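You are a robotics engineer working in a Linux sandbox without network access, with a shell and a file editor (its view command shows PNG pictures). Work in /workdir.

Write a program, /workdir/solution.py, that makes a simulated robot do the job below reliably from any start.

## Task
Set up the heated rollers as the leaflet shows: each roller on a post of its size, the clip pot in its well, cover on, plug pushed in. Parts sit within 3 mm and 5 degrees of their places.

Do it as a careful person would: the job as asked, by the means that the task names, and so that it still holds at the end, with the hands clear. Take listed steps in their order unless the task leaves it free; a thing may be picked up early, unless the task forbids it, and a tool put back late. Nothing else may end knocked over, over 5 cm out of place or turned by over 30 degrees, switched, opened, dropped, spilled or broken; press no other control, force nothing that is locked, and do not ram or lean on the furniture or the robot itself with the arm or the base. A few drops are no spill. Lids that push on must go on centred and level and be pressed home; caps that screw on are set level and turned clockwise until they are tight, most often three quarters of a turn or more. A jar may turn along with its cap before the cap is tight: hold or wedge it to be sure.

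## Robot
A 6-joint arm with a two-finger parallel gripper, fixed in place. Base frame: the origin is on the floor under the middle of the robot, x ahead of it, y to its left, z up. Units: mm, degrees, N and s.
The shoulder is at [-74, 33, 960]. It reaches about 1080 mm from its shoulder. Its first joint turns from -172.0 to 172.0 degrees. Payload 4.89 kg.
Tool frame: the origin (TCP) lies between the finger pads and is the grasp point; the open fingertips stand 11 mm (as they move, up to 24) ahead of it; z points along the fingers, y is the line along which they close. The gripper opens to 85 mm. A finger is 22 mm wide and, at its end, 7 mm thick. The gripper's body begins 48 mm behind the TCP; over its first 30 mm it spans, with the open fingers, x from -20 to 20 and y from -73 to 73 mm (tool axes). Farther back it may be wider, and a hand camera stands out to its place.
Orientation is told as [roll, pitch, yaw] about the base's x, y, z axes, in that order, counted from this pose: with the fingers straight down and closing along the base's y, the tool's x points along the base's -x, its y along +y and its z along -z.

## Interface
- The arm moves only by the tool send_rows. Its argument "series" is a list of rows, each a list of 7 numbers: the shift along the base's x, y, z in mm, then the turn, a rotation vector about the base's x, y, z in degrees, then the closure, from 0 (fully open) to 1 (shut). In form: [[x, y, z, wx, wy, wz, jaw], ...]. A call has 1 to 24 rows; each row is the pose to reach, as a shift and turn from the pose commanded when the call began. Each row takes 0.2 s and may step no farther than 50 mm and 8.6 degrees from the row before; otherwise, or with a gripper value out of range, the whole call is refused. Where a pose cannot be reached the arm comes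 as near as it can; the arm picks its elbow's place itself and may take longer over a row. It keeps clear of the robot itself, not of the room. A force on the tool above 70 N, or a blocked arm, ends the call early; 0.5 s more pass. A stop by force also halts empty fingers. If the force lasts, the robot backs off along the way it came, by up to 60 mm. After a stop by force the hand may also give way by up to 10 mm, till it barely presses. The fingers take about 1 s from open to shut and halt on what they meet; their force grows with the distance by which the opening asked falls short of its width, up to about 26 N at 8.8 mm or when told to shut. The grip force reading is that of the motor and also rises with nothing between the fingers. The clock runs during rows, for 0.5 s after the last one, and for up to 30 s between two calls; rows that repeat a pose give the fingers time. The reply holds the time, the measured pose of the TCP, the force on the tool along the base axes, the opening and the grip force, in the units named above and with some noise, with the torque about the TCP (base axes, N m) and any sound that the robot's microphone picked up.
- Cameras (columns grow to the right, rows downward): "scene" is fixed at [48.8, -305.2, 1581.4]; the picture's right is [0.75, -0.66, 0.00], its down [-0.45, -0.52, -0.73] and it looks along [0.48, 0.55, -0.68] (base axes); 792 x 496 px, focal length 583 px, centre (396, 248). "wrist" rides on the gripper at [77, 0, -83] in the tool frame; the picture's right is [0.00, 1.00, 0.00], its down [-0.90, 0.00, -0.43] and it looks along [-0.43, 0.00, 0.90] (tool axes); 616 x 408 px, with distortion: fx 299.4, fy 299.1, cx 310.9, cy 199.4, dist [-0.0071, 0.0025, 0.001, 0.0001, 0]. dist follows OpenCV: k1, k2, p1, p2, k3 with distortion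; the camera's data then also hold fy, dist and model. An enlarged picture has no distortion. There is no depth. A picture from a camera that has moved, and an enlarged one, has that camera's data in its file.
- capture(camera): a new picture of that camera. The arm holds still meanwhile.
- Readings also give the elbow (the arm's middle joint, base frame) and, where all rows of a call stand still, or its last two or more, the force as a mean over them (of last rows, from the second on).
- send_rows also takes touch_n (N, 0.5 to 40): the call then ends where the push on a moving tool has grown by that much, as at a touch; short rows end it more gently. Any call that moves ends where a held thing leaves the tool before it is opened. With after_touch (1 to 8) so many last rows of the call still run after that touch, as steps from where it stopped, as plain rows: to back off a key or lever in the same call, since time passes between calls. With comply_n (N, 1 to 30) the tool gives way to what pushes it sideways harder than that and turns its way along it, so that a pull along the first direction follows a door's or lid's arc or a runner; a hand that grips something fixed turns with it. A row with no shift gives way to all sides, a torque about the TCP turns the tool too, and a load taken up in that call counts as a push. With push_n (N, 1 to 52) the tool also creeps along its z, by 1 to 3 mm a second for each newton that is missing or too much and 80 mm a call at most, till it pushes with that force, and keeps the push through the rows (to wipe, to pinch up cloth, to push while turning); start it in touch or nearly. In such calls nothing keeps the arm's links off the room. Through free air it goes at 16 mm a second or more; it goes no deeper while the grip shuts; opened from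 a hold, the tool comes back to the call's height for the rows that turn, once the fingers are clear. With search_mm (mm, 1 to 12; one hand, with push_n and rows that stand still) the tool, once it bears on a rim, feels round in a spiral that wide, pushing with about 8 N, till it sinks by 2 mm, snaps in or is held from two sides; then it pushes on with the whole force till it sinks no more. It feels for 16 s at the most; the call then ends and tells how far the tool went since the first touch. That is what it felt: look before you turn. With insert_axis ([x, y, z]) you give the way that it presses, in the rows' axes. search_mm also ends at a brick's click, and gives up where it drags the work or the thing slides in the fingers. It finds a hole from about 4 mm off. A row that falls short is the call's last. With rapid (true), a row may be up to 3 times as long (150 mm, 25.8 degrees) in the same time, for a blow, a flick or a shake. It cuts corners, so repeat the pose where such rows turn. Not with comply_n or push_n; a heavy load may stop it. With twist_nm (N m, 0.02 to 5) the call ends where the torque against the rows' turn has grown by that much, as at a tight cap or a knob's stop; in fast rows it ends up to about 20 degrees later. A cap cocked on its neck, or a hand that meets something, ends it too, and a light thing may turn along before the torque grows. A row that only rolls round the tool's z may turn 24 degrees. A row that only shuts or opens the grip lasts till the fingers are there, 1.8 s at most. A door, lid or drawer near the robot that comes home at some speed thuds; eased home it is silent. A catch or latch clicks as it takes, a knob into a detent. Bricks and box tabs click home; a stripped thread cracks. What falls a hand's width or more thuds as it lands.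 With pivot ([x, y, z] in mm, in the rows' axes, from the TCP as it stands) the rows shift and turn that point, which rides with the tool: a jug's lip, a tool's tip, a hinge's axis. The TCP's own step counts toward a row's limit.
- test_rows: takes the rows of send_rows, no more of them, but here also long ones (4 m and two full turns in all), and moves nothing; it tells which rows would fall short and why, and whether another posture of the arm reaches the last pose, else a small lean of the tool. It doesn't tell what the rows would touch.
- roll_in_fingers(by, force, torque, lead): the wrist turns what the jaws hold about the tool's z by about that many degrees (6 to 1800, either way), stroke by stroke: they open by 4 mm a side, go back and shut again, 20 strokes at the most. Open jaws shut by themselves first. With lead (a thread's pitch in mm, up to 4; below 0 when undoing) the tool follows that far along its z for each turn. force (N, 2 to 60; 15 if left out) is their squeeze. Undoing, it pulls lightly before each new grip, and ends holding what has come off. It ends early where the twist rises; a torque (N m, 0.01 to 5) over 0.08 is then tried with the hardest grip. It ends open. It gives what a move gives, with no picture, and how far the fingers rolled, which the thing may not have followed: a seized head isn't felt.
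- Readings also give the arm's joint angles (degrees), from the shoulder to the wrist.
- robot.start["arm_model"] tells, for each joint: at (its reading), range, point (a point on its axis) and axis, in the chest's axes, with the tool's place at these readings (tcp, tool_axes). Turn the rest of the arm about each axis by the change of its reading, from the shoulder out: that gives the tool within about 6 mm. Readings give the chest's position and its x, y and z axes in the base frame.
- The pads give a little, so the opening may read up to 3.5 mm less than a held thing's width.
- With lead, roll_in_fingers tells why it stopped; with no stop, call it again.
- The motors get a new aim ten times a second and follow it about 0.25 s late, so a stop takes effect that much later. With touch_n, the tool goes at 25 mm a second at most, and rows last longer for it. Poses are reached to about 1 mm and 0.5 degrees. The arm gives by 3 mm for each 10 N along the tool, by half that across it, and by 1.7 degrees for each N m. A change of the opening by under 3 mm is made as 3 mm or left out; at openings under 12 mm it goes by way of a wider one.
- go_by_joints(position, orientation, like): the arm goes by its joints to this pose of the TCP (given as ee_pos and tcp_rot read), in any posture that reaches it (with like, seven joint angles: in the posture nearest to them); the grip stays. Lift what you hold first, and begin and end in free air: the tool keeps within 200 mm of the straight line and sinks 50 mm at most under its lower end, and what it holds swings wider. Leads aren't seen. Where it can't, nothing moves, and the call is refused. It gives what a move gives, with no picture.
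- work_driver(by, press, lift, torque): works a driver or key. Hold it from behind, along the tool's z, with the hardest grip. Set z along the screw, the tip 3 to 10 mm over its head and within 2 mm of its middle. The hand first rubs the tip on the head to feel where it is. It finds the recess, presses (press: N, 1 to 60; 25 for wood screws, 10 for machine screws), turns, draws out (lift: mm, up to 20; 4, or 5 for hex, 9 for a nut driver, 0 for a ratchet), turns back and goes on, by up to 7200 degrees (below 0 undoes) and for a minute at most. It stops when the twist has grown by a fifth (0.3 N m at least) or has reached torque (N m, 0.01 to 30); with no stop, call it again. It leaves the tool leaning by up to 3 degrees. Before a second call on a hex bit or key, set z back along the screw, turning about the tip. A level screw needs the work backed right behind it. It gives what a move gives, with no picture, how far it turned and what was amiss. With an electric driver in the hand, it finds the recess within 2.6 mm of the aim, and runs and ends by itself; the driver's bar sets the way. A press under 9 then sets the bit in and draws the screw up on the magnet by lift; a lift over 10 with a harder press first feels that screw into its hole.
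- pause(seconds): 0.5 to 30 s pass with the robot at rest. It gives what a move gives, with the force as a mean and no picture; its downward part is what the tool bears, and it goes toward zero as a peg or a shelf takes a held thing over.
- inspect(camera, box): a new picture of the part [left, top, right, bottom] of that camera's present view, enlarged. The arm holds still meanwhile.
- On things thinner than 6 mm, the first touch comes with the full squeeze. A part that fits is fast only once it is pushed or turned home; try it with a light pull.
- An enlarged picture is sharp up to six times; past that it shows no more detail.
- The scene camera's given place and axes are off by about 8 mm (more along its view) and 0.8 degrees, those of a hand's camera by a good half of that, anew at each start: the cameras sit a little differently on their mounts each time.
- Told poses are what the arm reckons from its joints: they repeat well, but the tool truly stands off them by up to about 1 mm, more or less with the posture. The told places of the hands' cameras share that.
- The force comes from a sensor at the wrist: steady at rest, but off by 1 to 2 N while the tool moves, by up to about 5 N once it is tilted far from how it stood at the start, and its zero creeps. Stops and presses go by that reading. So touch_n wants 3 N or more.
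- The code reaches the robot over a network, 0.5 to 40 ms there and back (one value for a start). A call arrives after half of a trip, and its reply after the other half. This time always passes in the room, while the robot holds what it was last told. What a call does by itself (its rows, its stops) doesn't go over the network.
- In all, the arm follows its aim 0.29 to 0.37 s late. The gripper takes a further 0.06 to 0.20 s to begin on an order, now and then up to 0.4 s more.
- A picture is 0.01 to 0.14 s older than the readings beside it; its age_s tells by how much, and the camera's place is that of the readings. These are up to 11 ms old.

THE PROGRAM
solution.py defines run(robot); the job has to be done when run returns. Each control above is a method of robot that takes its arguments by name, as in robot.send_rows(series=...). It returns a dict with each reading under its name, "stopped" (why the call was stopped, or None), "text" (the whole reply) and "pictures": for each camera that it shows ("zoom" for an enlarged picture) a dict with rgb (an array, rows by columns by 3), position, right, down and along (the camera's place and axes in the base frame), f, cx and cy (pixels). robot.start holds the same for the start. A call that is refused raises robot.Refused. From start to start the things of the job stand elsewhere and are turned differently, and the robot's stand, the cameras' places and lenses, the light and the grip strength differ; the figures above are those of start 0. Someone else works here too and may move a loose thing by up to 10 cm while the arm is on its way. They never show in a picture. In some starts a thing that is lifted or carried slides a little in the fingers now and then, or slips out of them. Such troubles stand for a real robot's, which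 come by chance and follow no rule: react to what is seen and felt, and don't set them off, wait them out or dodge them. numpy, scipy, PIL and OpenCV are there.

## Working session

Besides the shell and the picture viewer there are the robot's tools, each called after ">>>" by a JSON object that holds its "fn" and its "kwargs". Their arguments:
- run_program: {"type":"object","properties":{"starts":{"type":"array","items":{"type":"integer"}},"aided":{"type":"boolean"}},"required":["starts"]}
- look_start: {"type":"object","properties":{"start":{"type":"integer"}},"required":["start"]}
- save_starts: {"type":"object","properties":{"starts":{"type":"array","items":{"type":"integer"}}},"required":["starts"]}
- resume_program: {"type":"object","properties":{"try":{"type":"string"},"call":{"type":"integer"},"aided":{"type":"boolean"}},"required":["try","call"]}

Start 0 reads:
time: 0.0
ee_pos: [57.3, 550.0, 1032.9]
tcp_rot: [0.0, 0.0, 0.0]
force: [0.0, 0.0, 0.0]
ft_torque: [0.0, 0.0, 0.0]
gripper_width: 85.2
grip_force: 0.0
joint angles: [76.2, 7.6, 0.0, 98.2, 105.8, 90.0, 76.1]
elbow: [66.8, 56.0, 1381.1]
chest position: [-0.1, -0.3, 960.0]
chest axes: [[1.0, 0.0, 0.0], [0.0, 1.0, 0.0], [0.0, 0.0, 1.0]]
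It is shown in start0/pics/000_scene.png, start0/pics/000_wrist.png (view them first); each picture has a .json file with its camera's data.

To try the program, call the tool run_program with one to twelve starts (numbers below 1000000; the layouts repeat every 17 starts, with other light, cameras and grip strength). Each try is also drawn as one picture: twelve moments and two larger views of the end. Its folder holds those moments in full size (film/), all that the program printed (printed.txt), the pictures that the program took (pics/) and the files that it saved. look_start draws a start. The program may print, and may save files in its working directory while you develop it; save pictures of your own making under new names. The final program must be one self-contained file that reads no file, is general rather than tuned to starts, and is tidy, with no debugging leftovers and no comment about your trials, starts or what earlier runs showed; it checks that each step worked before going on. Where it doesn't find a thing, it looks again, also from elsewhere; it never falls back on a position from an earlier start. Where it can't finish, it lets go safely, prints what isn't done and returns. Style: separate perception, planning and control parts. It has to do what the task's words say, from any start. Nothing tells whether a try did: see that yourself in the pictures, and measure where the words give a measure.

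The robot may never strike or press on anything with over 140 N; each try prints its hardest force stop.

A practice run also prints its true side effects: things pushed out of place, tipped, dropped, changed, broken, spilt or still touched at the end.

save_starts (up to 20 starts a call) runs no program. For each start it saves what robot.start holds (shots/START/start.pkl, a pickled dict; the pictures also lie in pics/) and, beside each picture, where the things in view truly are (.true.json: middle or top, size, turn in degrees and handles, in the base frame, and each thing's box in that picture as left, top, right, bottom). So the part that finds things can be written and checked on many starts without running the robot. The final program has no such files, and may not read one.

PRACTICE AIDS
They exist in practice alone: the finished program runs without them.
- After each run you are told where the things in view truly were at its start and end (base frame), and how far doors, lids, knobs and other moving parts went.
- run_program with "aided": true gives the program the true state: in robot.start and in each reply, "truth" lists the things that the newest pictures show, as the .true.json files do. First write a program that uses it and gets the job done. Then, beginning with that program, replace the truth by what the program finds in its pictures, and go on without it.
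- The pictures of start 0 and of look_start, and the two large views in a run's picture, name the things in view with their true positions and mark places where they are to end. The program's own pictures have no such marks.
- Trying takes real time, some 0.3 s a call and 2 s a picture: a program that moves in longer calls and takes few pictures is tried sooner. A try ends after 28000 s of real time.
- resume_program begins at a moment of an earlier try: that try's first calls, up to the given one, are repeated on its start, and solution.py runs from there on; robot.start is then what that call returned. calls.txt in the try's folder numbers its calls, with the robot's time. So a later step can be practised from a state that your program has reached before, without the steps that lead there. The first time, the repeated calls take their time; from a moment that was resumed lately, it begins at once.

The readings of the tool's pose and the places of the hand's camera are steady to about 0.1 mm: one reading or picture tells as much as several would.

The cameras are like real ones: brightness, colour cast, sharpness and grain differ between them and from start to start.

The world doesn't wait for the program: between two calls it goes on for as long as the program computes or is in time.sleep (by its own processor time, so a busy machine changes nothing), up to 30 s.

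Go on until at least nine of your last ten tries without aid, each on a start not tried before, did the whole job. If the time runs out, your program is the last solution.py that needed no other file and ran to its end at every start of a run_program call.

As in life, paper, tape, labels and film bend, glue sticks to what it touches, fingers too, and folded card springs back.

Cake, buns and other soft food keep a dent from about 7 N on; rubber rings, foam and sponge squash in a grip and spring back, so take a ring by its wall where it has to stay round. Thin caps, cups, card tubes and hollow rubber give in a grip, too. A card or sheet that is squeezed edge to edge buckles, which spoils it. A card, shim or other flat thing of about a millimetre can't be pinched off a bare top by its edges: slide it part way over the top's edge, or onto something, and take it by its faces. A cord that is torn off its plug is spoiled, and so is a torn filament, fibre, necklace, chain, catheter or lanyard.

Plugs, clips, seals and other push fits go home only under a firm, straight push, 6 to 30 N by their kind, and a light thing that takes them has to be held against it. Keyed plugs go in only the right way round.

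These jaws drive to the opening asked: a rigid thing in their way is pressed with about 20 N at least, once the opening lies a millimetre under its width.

```bash
cd /workdir; ls -laR . | head -50; cat start0/pics/*.json; nproc; python3 -c "import cv2, numpy, scipy; print(cv2.__version__, numpy.__version__, scipy.__version__)"
```

```text
.:
total 16
drwxr-xr-x  4 agent agent 4096 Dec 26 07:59 .
drwxr-xr-x 22 root  root  4096 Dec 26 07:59 ..
drwxr-xr-x  2 agent agent 4096 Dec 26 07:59 pics
drwxr-xr-x  3 agent agent 4096 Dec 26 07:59 start0

./pics:
total 8
drwxr-xr-x 2 agent agent 4096 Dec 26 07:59 .
drwxr-xr-x 4 agent agent 4096 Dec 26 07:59 ..

./start0:
total 12
drwxr-xr-x 3 agent agent 4096 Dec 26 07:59 .
drwxr-xr-x 4 agent agent 4096 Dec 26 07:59 ..
drwxr-xr-x 2 agent agent 4096 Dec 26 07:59 pics

./start0/pics:
total 996
drwxr-xr-x 2 agent agent   4096 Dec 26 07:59 .
drwxr-xr-x 3 agent agent   4096 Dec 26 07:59 ..
-rw-r--r-- 1 agent agent    196 Jan  1  1970 000_scene.json
-rw-r--r-- 1 agent agent 639217 Jan  1  1970 000_scene.png
-rw-r--r-- 1 agent agent    268 Jan  1  1970 000_wrist.json
-rw-r--r-- 1 agent agent 360440 Jan  1  1970 000_wrist.png
{"position": [48.8, -305.2, 1581.4], "right": [0.7532, -0.6578, 0.0], "down": [-0.4499, -0.5151, -0.7296], "along": [0.4799, 0.5495, -0.6839], "f": 583.2, "cx": 396.0, "cy": 248.0, "age_s": 0.034}{"position": [-19.5, 550.3, 1115.6], "right": [0.0016, 1.0, 0.0007], "down": [0.9029, -0.0018, 0.4298], "along": [0.4298, -0.0, -0.9029], "f": 299.4, "cx": 310.9, "cy": 199.4, "fy": 299.1, "dist": [-0.0071, 0.0025, 0.001, 0.0001, 0], "model": "radial", "age_s": 0.026}2
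4.12.0 2.3.5 1.16.1
```

View /workdir/start0/pics/000_scene.png

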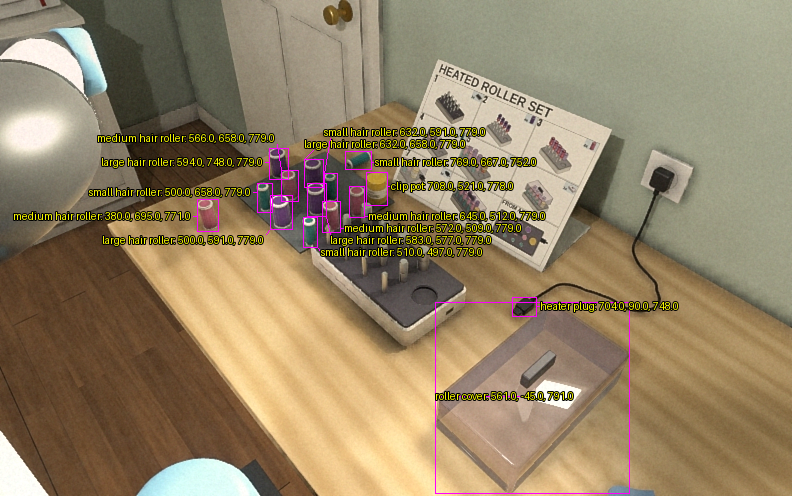

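View /workdir/start0/pics/000_wrist.png

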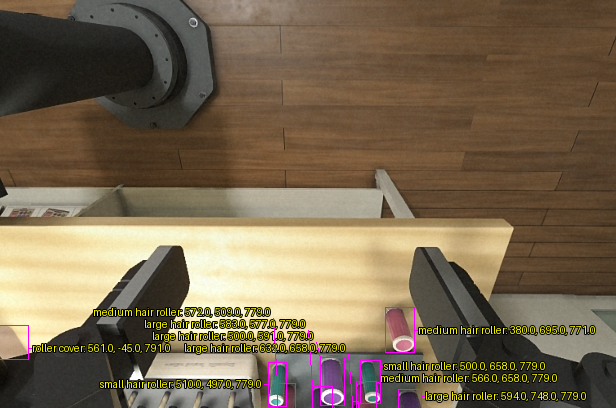

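>>> {"fn": "save_starts", "kwargs": {"starts": [0,1,2,3,4,5,6,7,8,9,10,11,12,13,14,15,16]}}

```text
shots/0: start.pkl, pics/000_scene.true.json, pics/000_wrist.true.json
shots/1: start.pkl, pics/000_scene.true.json, pics/000_wrist.true.json
shots/2: start.pkl, pics/000_scene.true.json, pics/000_wrist.true.json
shots/3: start.pkl, pics/000_scene.true.json, pics/000_wrist.true.json
shots/4: start.pkl, pics/000_scene.true.json, pics/000_wrist.true.json
shots/5: start.pkl, pics/000_scene.true.json, pics/000_wrist.true.json
shots/6: start.pkl, pics/000_scene.true.json, pics/000_wrist.true.json
shots/7: start.pkl, pics/000_scene.true.json, pics/000_wrist.true.json
shots/8: start.pkl, pics/000_scene.true.json, pics/000_wrist.true.json
shots/9: start.pkl, pics/000_scene.true.json, pics/000_wrist.true.json
shots/10: start.pkl, pics/000_scene.true.json, pics/000_wrist.true.json
shots/11: start.pkl, pics/000_scene.true.json, pics/000_wrist.true.json
shots/12: start.pkl, pics/000_scene.true.json, pics/000_wrist.true.json
shots/13: start.pkl, pics/000_scene.true.json, pics/000_wrist.true.json
shots/14: start.pkl, pics/000_scene.true.json, pics/000_wrist.true.json
shots/15: start.pkl, pics/000_scene.true.json, pics/000_wrist.true.json
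shots/16: start.pkl, pics/000_scene.true.json, pics/000_wrist.true.json
```

>>> {"fn": "look_start", "kwargs": {"start": 1}}

```text
time: 0.0
ee_pos: [354.0, 533.4, 1066.7]
tcp_rot: [0.0, 0.0, 0.0]
force: [0.0, 0.0, 0.0]
ft_torque: [0.0, 0.0, 0.0]
gripper_width: 85.1
grip_force: 0.1
joint angles: [48.4, 14.6, 0.0, 84.6, 99.2, 90.0, 48.4]
elbow: [126.0, 84.9, 1371.1]
chest position: [0.1, 0.2, 960.0]
chest axes: [[1.0, 0.0, 0.0], [0.0, 1.0, 0.0], [0.0, 0.0, 1.0]]
pictures: runs/002_start1/pics/000_scene.png, runs/002_start1/pics/000_wrist.png
```

```bash
cd /workdir; cat shots/0/pics/000_scene.true.json; echo; python3 -c "
import pickle
d=pickle.load(open('shots/0/start.pkl','rb'))
for k,v in d.items():
    if k=='pictures':
        for c,p in v.items(): print(c,{a:(b.shape if hasattr(b,'shape') and b.ndim>1 else b) for a,b in p.items()})
    else: print(k,v)
"; ls shots/0 shots/0/pics
```

```text
{"time_s": 0.0, "things": [{"name": "large hair roller", "centre": [594.0, 748.0, 779.0], "size": [38.0, 38.0, 62.0], "yaw": 125.0, "tilt": 0, "foot_top_z": [748.0, 810.0], "box": [269, 148, 288, 179]}, {"name": "large hair roller", "centre": [632.0, 658.0, 779.0], "size": [38.0, 38.0, 62.0], "yaw": -90.0, "tilt": 0, "foot_top_z": [748.0, 810.0], "box": [304, 159, 323, 187]}, {"name": "large hair roller", "centre": [500.0, 591.0, 779.0], "size": [38.0, 38.0, 62.0], "yaw": -90.0, "tilt": 0, "foot_top_z": [748.0, 810.0], "box": [270, 195, 292, 229]}, {"name": "large hair roller", "centre": [583.0, 577.0, 779.0], "size": [38.0, 38.0, 62.0], "yaw": 86.0, "tilt": 0, "foot_top_z": [748.0, 810.0], "box": [307, 183, 326, 216]}, {"name": "medium hair roller", "centre": [380.0, 695.0, 771.0], "size": [32.0, 32.0, 62.0], "yaw": -53.0, "tilt": 0, "foot_top_z": [740.0, 802.0], "box": [197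, 199, 218, 231]}, {"name": "medium hair roller", "centre": [572.0, 509.0, 779.0], "size": [32.0, 32.0, 62.0], "yaw": 31.0, "tilt": 0, "foot_top_z": [748.0, 810.0], "box": [322, 201, 340, 232]}, {"name": "medium hair roller", "centre": [645.0, 512.0, 779.0], "size": [32.0, 32.0, 62.0], "yaw": -155.0, "tilt": 0, "foot_top_z": [748.0, 810.0], "box": [349, 186, 364, 217]}, {"name": "medium hair roller", "centre": [566.0, 658.0, 779.0], "size": [32.0, 32.0, 62.0], "yaw": -90.0, "tilt": 0, "foot_top_z": [748.0, 810.0], "box": [281, 170, 298, 201]}, {"name": "small hair roller", "centre": [500.0, 658.0, 779.0], "size": [25.0, 25.0, 62.0], "yaw": -90.0, "tilt": 0, "foot_top_z": [748.0, 810.0], "box": [257, 183, 272, 212]}, {"name": "small hair roller", "centre": [510.0, 497.0, 779.0], "size": [25.0, 25.0, 62.0], "yaw": 36.0, "tilt": 0, "foot_top_z": [748.0, 810.0], "box": [303, 217, 317, 247]}, {"name": "small hair roller", "centre": [769.0, 667.0, 752.0], "size": [25.0, 25.0, 62.0], "yaw": 89.0, "tilt": 90, "foot_top_z": [737.0, 767.0], "box": [345, 151, 371, 169]}, {"name": "small hair roller", "centre": [632.0, 591.0, 779.0], "size": [25.0, 25.0, 62.0], "yaw": -90.0, "tilt": 0, "foot_top_z": [748.0, 810.0], "box": [324, 173, 337, 201]}, {"name": "clip pot", "centre": [708.0, 521.0, 778.0], "size": [45.0, 45.0, 60.0], "yaw": -90.0, "tilt": 0, "foot_top_z": [748.0, 808.0], "box": [366, 172, 387, 205]}, {"name": "roller cover", "centre": [561.0, -45.0, 791.0], "size": [290.0, 156.0, 103.0], "yaw": 2.0, "tilt": 0, "foot_top_z": [740.0, 843.0], "handles": [[561.0, -45.0, 832.0]], "box": [435, 302, 629, 493]}, {"name": "heater plug", "centre": [704.0, 90.0, 748.0], "size": [24.0, 17.0, 43.0], "yaw": 90.0, "tilt": 90, "foot_top_z": [740.0, 757.0], "box": [512, 297, 536, 316]}]}
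stopped None
text time: 0.0
ee_pos: [57.3, 550.0, 1032.9]
tcp_rot: [0.0, 0.0, 0.0]
force: [0.0, 0.0, 0.0]
ft_torque: [0.0, 0.0, 0.0]
gripper_width: 85.2
grip_force: 0.0
joint angles: [76.2, 7.6, 0.0, 98.2, 105.8, 90.0, 76.1]
elbow: [66.8, 56.0, 1381.1]
chest position: [-0.1, -0.3, 960.0]
chest axes: [[1.0, 0.0, 0.0], [0.0, 1.0, 0.0], [0.0, 0.0, 1.0]]
time 0.0
ee_pos [57.3, 550.0, 1032.9]
tcp_rot [0.0, 0.0, 0.0]
force [0.0, 0.0, 0.0]
ft_torque [0.0, 0.0, 0.0]
gripper_width 85.2
grip_force 0.0
joint angles [76.2, 7.6, 0.0, 98.2, 105.8, 90.0, 76.1]
elbow [66.8, 56.0, 1381.1]
chest position [-0.1, -0.3, 960.0]
chest axes [[1.0, 0.0, 0.0], [0.0, 1.0, 0.0], [0.0, 0.0, 1.0]]
scene {'position': array([  48.8, -305.2, 1581.4]), 'right': array([ 0.7532, -0.6578,  0.    ]), 'down': array([-0.4499, -0.5151, -0.7296]), 'along': array([ 0.4799,  0.5495, -0.6839]), 'f': 583.2, 'cx': 396.0, 'cy': 248.0, 'age_s': 0.034, 'rgb': (496, 792, 3)}
wrist {'position': array([ -19.5,  550.3, 1115.6]), 'right': array([1.6e-03, 1.0e+00, 7.0e-04]), 'down': array([ 0.9029, -0.0018,  0.4298]), 'along': array([ 0.4298, -0.    , -0.9029]), 'f': 299.4, 'cx': 310.9, 'cy': 199.4, 'fy': 299.1, 'dist': array([-0.0071,  0.0025,  0.001 ,  0.0001,  0.    ]), 'model': 'radial', 'age_s': 0.026, 'rgb': (408, 616, 3)}
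arm_model {'at': [76.16, 7.6, 0.0, 98.19, 105.81, 89.98, 76.15], 'range': [[-170.0, 170.0], [-95.0, 112.0], [0.0, 0.0], [2.0, 164.0], [-66.0, 273.0], [-170.0, 170.0], [-175.0, 175.0]], 'point': [[60.0, 0.0, 0.0], [-74.0, 33.0, 0.0], [-74.0, 33.0, 0.0], [66.6, 56.2, 421.3], [156.8, 422.5, 314.7], [33.5, 452.9, 314.7], [57.4, 550.0, 214.7]], 'axis': [[0.0, 0.0, 1.0], [-0.971, 0.2391, 0.0], [0.0, 0.0, 0.0], [-0.971, 0.2391, 0.0], [0.971, -0.2391, 0.0], [-0.2391, -0.971, -0.0005], [-0.0002, 0.0005, -1.0]], 'slides': [False, False, False, False, False, False, False], 'tcp': [57.4, 550.1, 72.7], 'tool_axes': [[-1.0, -0.0003, 0.0002], [-0.0003, 1.0, 0.0005], [-0.0002, 0.0005, -1.0]]}
shots/0:
pics
start.pkl

shots/0/pics:
000_scene.json
000_scene.png
000_scene.true.json
000_wrist.json
000_wrist.png
000_wrist.true.json
```

View /workdir/runs/002_start1/pics/000_scene.png

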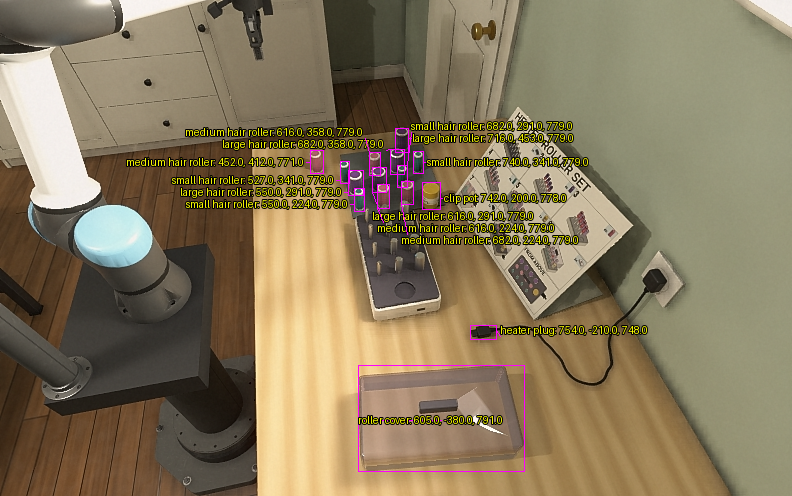

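View /workdir/runs/002_start1/pics/000_wrist.png

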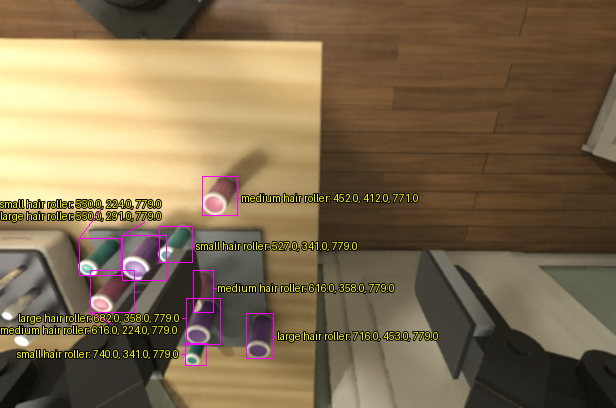

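```bash
cd /workdir; python3 -c "
import json,pickle
for s in range(17):
    d=json.load(open(f'shots/{s}/pics/000_scene.true.json'))
    st=pickle.load(open(f'shots/{s}/start.pkl','rb'))
    print('---',s,len(d['things']),st['ee_pos'],st['tcp_rot'],st['chest position'],st['pictures']['scene']['position'],st['pictures']['scene']['f'], st['arm_model']['point'][1])
    for t in d['things']:
        print('   ',t['name'][:6],t['centre'],t['yaw'],t['tilt'], t['size'] if 'hair' not in t['name'] else '')
" > truth_all.txt; grep -E '^---|90 $|roller|heater|clip|180|, 771' truth_all.txt
python3 -c "
from PIL import Image
for k in range(0,17,6):
    W=Image.new('RGB',(792*2,496*3))
    for i,s in enumerate(range(k,min(17,k+6))):
        W.paste(Image.open(f'shots/{s}/pics/000_scene.png'),((i%2)*792,(i//2)*496))
    W.save(f'pics/sheet{k}.png')
"
```

```text
--- 0 15 [57.3, 550.0, 1032.9] [0.0, 0.0, 0.0] [-0.1, -0.3, 960.0] [  48.8 -305.2 1581.4] 583.2 [-74.0, 33.0, 0.0]
    medium [380.0, 695.0, 771.0] -53.0 0 
    small  [769.0, 667.0, 752.0] 89.0 90 
    clip p [708.0, 521.0, 778.0] -90.0 0 [45.0, 45.0, 60.0]
    roller [561.0, -45.0, 791.0] 2.0 0 [290.0, 156.0, 103.0]
    heater [704.0, 90.0, 748.0] 90.0 90 [24.0, 17.0, 43.0]
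--- 1 15 [354.0, 533.4, 1066.7] [0.0, 0.0, 0.0] [0.1, 0.2, 960.0] [ 461.7 -663.  1661.2] 462.3 [-43.2, 91.6, 0.0]
    medium [452.0, 412.0, 771.0] 99.0 0 
    clip p [742.0, 200.0, 778.0] 93.0 0 [45.0, 45.0, 60.0]
    roller [605.0, -380.0, 791.0] -7.0 0 [290.0, 156.0, 103.0]
    heater [754.0, -210.0, 748.0] 90.0 90 [24.0, 17.0, 43.0]
--- 2 16 [534.5, 169.0, 1112.7] [0.0, 0.0, 0.1] [-0.0, 0.1, 959.9] [ 291.7 -659.4 1488.1] 569.4 [49.9, 137.6, 0.0]
    medium [483.0, 469.0, 771.0] -175.0 0 
    clip p [820.0, 396.0, 778.0] -153.0 0 [45.0, 45.0, 60.0]
    roller [588.0, -299.0, 791.0] 92.0 0 [290.0, 156.0, 103.0]
    heater [804.0, -160.0, 748.0] 90.0 90 [24.0, 17.0, 43.0]
    roller [655.0, 60.0, 793.0] -90.0 0 [290.0, 156.0, 106.0]
--- 3 15 [142.6, 422.7, 1052.4] [0.1, 0.0, 0.1] [0.0, -0.0, 959.9] [ -64.8 -332.1 1381.6] 608.6 [-60.5, 67.3, 0.0]
    medium [409.0, 733.0, 771.0] -130.0 0 
    clip p [705.0, 596.0, 778.0] 176.0 0 [45.0, 45.0, 60.0]
    roller [507.0, -74.0, 791.0] 8.0 0 [290.0, 156.0, 103.0]
    heater [704.0, 90.0, 748.0] 90.0 90 [24.0, 17.0, 43.0]
--- 4 15 [283.9, 520.2, 1071.8] [0.0, -0.1, 0.1] [-0.1, -0.2, 960.0] [ 140.  -356.  1452.8] 494.5 [-50.3, 83.0, 0.0]
    medium [402.0, 707.0, 771.0] -69.0 0 
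    clip p [770.0, 501.0, 775.0] 76.0 49 [45.0, 45.0, 60.0]
    roller [512.0, -70.0, 791.0] 177.0 0 [290.0, 156.0, 103.0]
    heater [703.0, 90.0, 748.0] 90.0 90 [24.0, 17.0, 43.0]
--- 5 15 [208.2, 440.1, 1047.1] [0.0, 0.0, 0.0] [0.1, 0.1, 959.9] [ 164.  -311.5 1725.5] 596.2 [-52.5, 80.0, 0.0]
    medium [315.0, 571.0, 771.0] 84.0 0 
    clip p [704.0, 491.0, 778.0] -93.0 0 [45.0, 45.0, 60.0]
    roller [627.0, -190.0, 791.0] 8.0 0 [290.0, 156.0, 103.0]
    heater [704.0, -60.0, 748.0] 90.0 90 [24.0, 17.0, 43.0]
--- 6 16 [516.2, -33.1, 1007.5] [-0.1, 0.1, 0.0] [0.0, -0.2, 959.9] [ 146.1 -927.2 1559.3] 681.4 [109.7, 128.7, 0.0]
    clip p [751.0, 340.0, 774.0] -94.0 15 [45.0, 45.0, 60.0]
    roller [493.0, -182.0, 791.0] 105.0 0 [290.0, 156.0, 103.0]
    heater [704.0, -60.0, 748.0] 90.0 90 [24.0, 17.0, 43.0]
    roller [555.0, 160.0, 793.0] -90.0 0 [290.0, 156.0, 106.0]
--- 7 16 [383.0, -199.6, 1044.2] [-0.1, 0.0, -0.1] [0.0, 0.2, 960.0] [  220.8 -1165.6  1485.4] 571.7 [169.3, 84.3, 0.0]
    medium [467.0, -105.0, 771.0] 61.0 0 
    clip p [750.0, -200.0, 778.0] 65.0 0 [45.0, 45.0, 60.0]
    roller [671.0, -838.0, 791.0] 178.0 0 [290.0, 156.0, 103.0]
    heater [754.0, -710.0, 748.0] 90.0 90 [24.0, 17.0, 43.0]
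    roller [655.0, -175.0, 744.0] -90.0 0 [270.0, 260.0, 8.0]
--- 8 15 [202.8, 481.5, 1009.7] [0.0, 0.0, 0.0] [0.1, -0.1, 960.1] [ 390.6 -638.  1408.3] 560.2 [-57.0, 73.1, 0.0]
    medium [436.0, 639.0, 771.0] 40.0 0 
    clip p [704.0, 713.0, 762.0] 171.0 89 [45.0, 45.0, 60.0]
    roller [533.0, -127.0, 791.0] -97.0 0 [290.0, 156.0, 103.0]
    heater [704.0, -10.0, 748.0] 90.0 90 [24.0, 17.0, 43.0]
--- 9 16 [390.6, 238.7, 1019.9] [0.0, 0.0, 0.0] [-0.1, 0.1, 960.0] [ 287.8 -737.1 1498. ] 499.1 [20.5, 132.2, 0.0]
    medium [371.0, 409.0, 771.0] 56.0 0 
    small  [681.0, 497.0, 752.0] 1.0 90 
    clip p [546.0, 458.0, 778.0] -176.0 0 [45.0, 45.0, 60.0]
    roller [607.0, -377.0, 791.0] 12.0 0 [290.0, 156.0, 103.0]
    heater [754.0, -210.0, 748.0] 90.0 90 [24.0, 17.0, 43.0]
    roller [655.0, 325.0, 744.0] -90.0 0 [270.0, 260.0, 8.0]
--- 10 16 [506.0, 348.8, 1040.7] [0.0, 0.0, 0.1] [0.0, 0.1, 960.0] [ 253.3 -400.9 1488.9] 574.5 [3.2, 125.8, 0.0]
    clip p [746.0, 474.0, 774.0] 180.0 14 [45.0, 45.0, 60.0]
    roller [502.0, -15.0, 791.0] 75.0 0 [290.0, 156.0, 103.0]
    heater [703.0, 90.0, 748.0] 90.0 90 [24.0, 17.0, 43.0]
    roller [555.0, 310.0, 793.0] -90.0 0 [290.0, 156.0, 106.0]
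--- 11 15 [189.8, 608.0, 1045.7] [0.0, 0.0, 0.0] [0.1, 0.1, 960.1] [  21.  -806.1 2264.3] 681.4 [-65.6, 57.2, 0.0]
    small  [660.0, 698.0, 752.0] -177.0 90 
    clip p [696.0, 405.0, 778.0] -102.0 0 [45.0, 45.0, 60.0]
    roller [543.0, -189.0, 791.0] 3.0 0 [290.0, 156.0, 103.0]
    heater [704.0, -10.0, 748.0] 90.0 90 [24.0, 17.0, 43.0]
--- 12 16 [401.4, 206.9, 1020.6] [0.0, 0.0, 0.0] [-0.2, -0.1, 960.0] [ 691.2 -479.7 1387.3] 586.6 [32.2, 135.2, 0.0]
    small  [341.0, 427.0, 752.0] -41.0 90 
    clip p [371.0, 782.0, 778.0] -54.0 0 [45.0, 45.0, 60.0]
    roller [780.0, 90.0, 791.0] -141.0 0 [290.0, 156.0, 103.0]
    heater [823.0, 314.0, 748.0] 135.0 90 [24.0, 17.0, 43.0]
    roller [562.0, 364.0, 793.0] -45.0 0 [290.0, 156.0, 106.0]
--- 13 16 [359.0, 522.4, 1033.6] [0.0, 0.0, 0.0] [0.2, -0.0, 959.9] [ 309.9 -424.6 1592.4] 452.4 [-41.5, 93.5, 0.0]
    clip p [763.0, 531.0, 778.0] 6.0 0 [45.0, 45.0, 60.0]
    roller [541.0, -124.0, 791.0] 29.0 0 [290.0, 156.0, 103.0]
    heater [754.0, 40.0, 748.0] 90.0 90 [24.0, 17.0, 43.0]
    roller [655.0, 575.0, 744.0] -90.0 0 [270.0, 260.0, 8.0]
--- 14 15 [178.3, 430.3, 1021.3] [-0.1, 0.0, 0.0] [-0.0, 0.0, 960.0] [  53.3 -443.2 1457.3] 665.5 [-55.9, 74.9, 0.0]
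    large  [784.0, 750.0, 758.0] -3.0 90 
    medium [534.0, 680.0, 756.0] 88.0 90 
    small  [717.0, 747.0, 752.0] 3.0 90 
    clip p [807.0, 569.0, 778.0] -95.0 0 [45.0, 45.0, 60.0]
    roller [612.0, -79.0, 791.0] -71.0 0 [290.0, 156.0, 103.0]
    heater [804.0, 40.0, 748.0] 90.0 90 [24.0, 17.0, 43.0]
--- 15 16 [532.8, 113.3, 1099.6] [0.0, -0.1, 0.2] [-0.1, 0.1, 960.0] [  45.9 -295.9 1414.4] 580.6 [66.0, 137.9, 0.0]
    medium [417.0, 776.0, 771.0] -146.0 0 
    clip p [781.0, 566.0, 778.0] -28.0 0 [45.0, 45.0, 60.0]
    roller [604.0, -20.0, 791.0] -21.0 0 [290.0, 156.0, 103.0]
    heater [753.0, 140.0, 748.0] 90.0 90 [24.0, 17.0, 43.0]
    roller [605.0, 360.0, 793.0] -90.0 0 [290.0, 156.0, 106.0]
--- 16 15 [110.1, 490.5, 1032.3] [0.0, 0.0, 0.0] [0.0, 0.2, 960.1] [ 150.8 -320.5 1622.1] 557.8 [-68.3, 50.9, 0.0]
    large  [528.0, 847.0, 758.0] 5.0 90 
    large  [440.0, 620.0, 758.0] -98.0 90 
    medium [418.0, 775.0, 771.0] 70.0 0 
    small  [694.0, 500.0, 752.0] 178.0 90 
    clip p [720.0, 729.0, 778.0] -70.0 0 [45.0, 45.0, 60.0]
    roller [571.0, -38.0, 791.0] -5.0 0 [290.0, 156.0, 103.0]
    heater [704.0, 140.0, 748.0] 90.0 90 [24.0, 17.0, 43.0]
```

View /workdir/pics/sheet0.png

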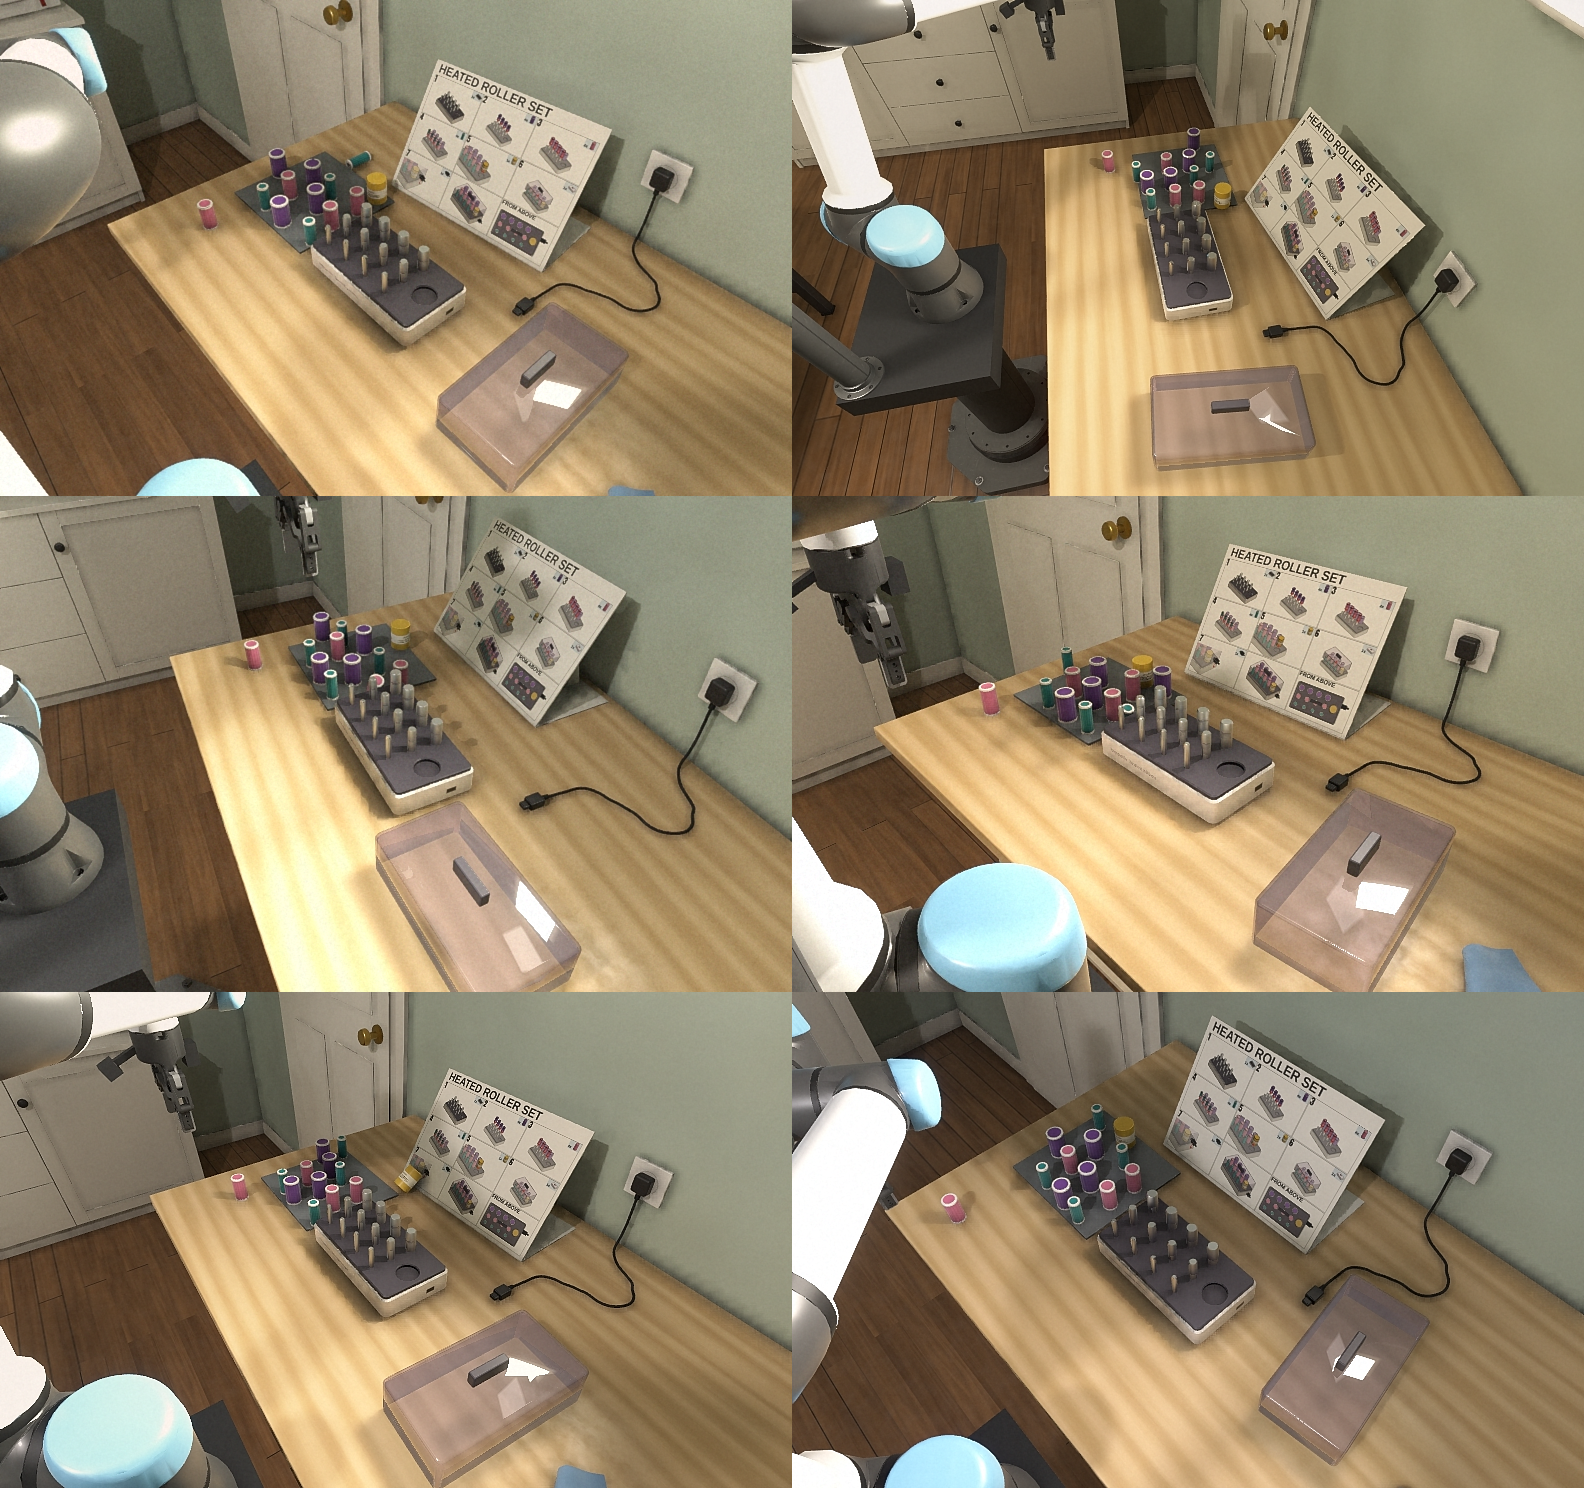

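View /workdir/pics/sheet6.png

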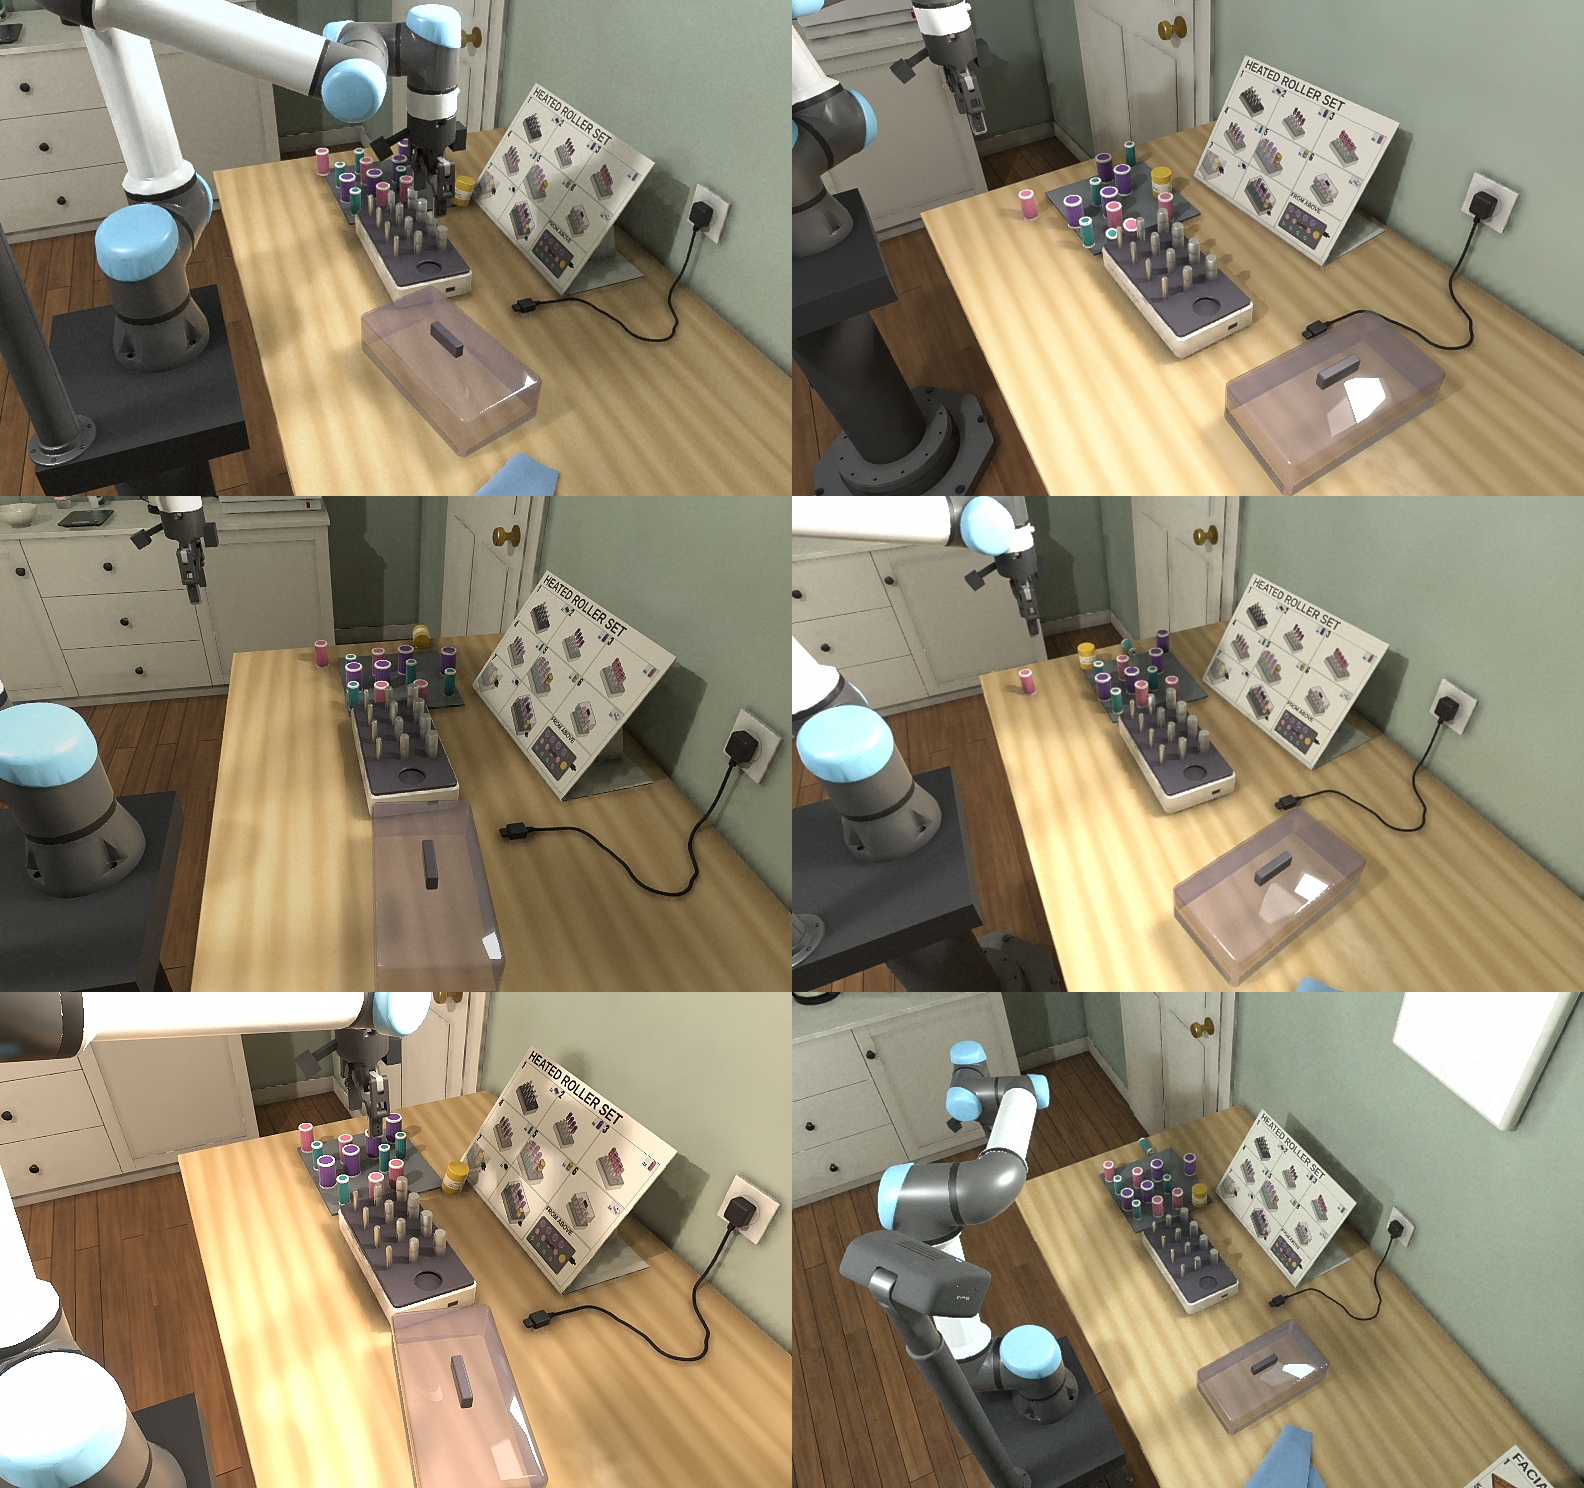

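View /workdir/pics/sheet12.png

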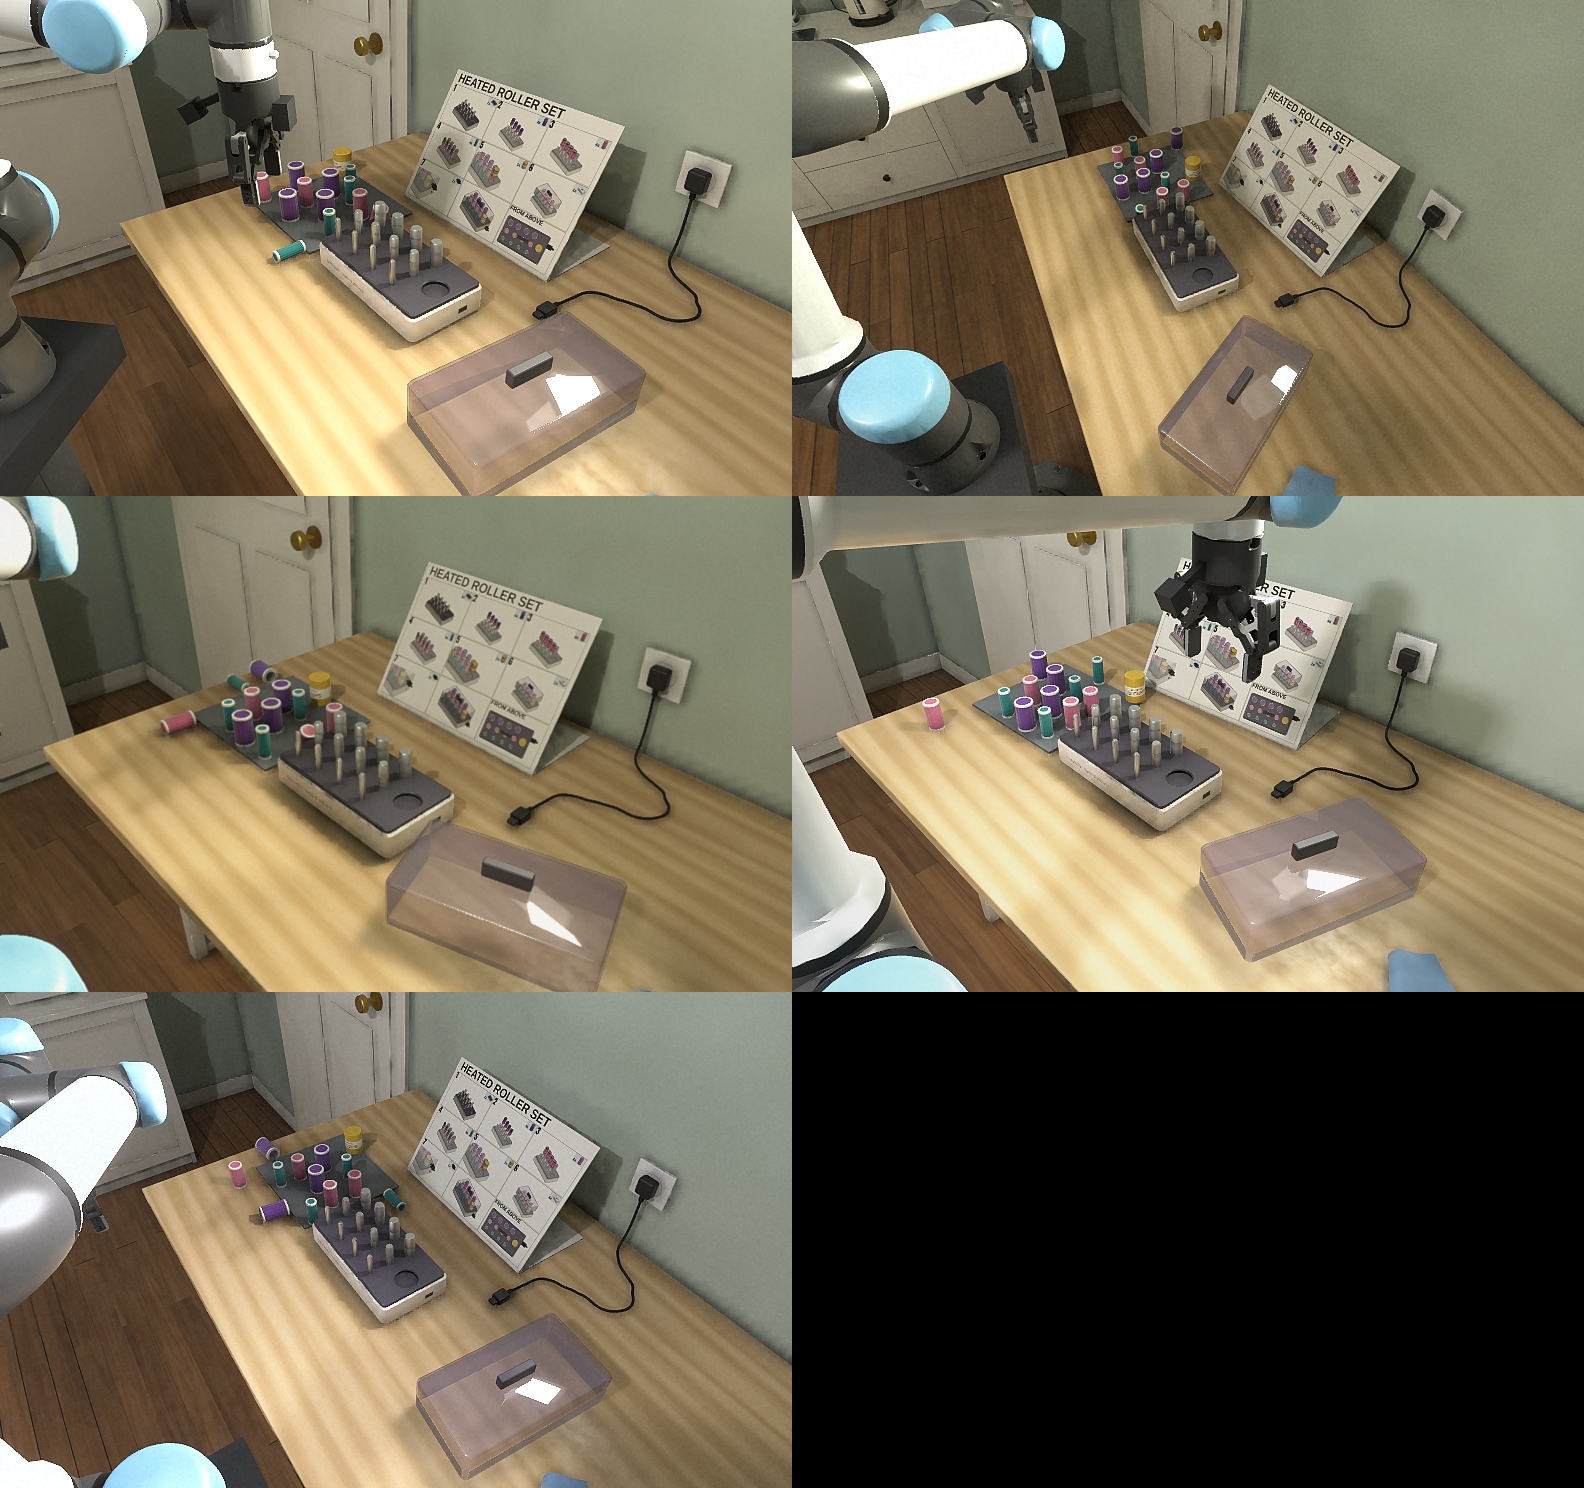

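```bash
cd /workdir; cat > solution.py <<'EOF'
import numpy as np, pickle, time
from PIL import Image
from scipy.spatial.transform import Rotation as Rot
def run(robot):
    r=robot.inspect(camera='scene',box=[390,50,620,280])
    print(r['text']); print({k:(v if k!='rgb' else v.shape) for k,v in r['pictures']['zoom'].items()})
    for box in ([420,60,520,160],[500,80,620,200],[390,130,500,240],[470,170,590,280],[300,200,480,350],[490,280,560,330],[430,295,550,335]):
        r=robot.inspect(camera='scene',box=box)
        print({k:(v if k!='rgb' else v.shape) for k,v in r['pictures']['zoom'].items()})
    rows=[[40*i,-15*i,0,0,0,0,0] for i in range(1,13)]
    r=robot.send_rows(series=rows)
    print(r['text']); print(r.keys(), r['pictures'].keys())
    r=robot.capture(camera='wrist')
    print(r['text']); print(r.keys())
    r=robot.inspect(camera='wrist',box=[200,100,400,300])
    print({k:(v if k!='rgb' else v.shape) for k,v in r['pictures']['zoom'].items()})
    r=robot.test_rows(series=[[0,0,0,0,0,90,0],[0,0,0,0,0,179,0]])
    print(r)
    r=robot.test_rows(series=[[600,0,0,0,0,0,0]])
    print(r)
    r=robot.pause(seconds=0.5)
    print(r)
EOF
```

```text
(no output)
```

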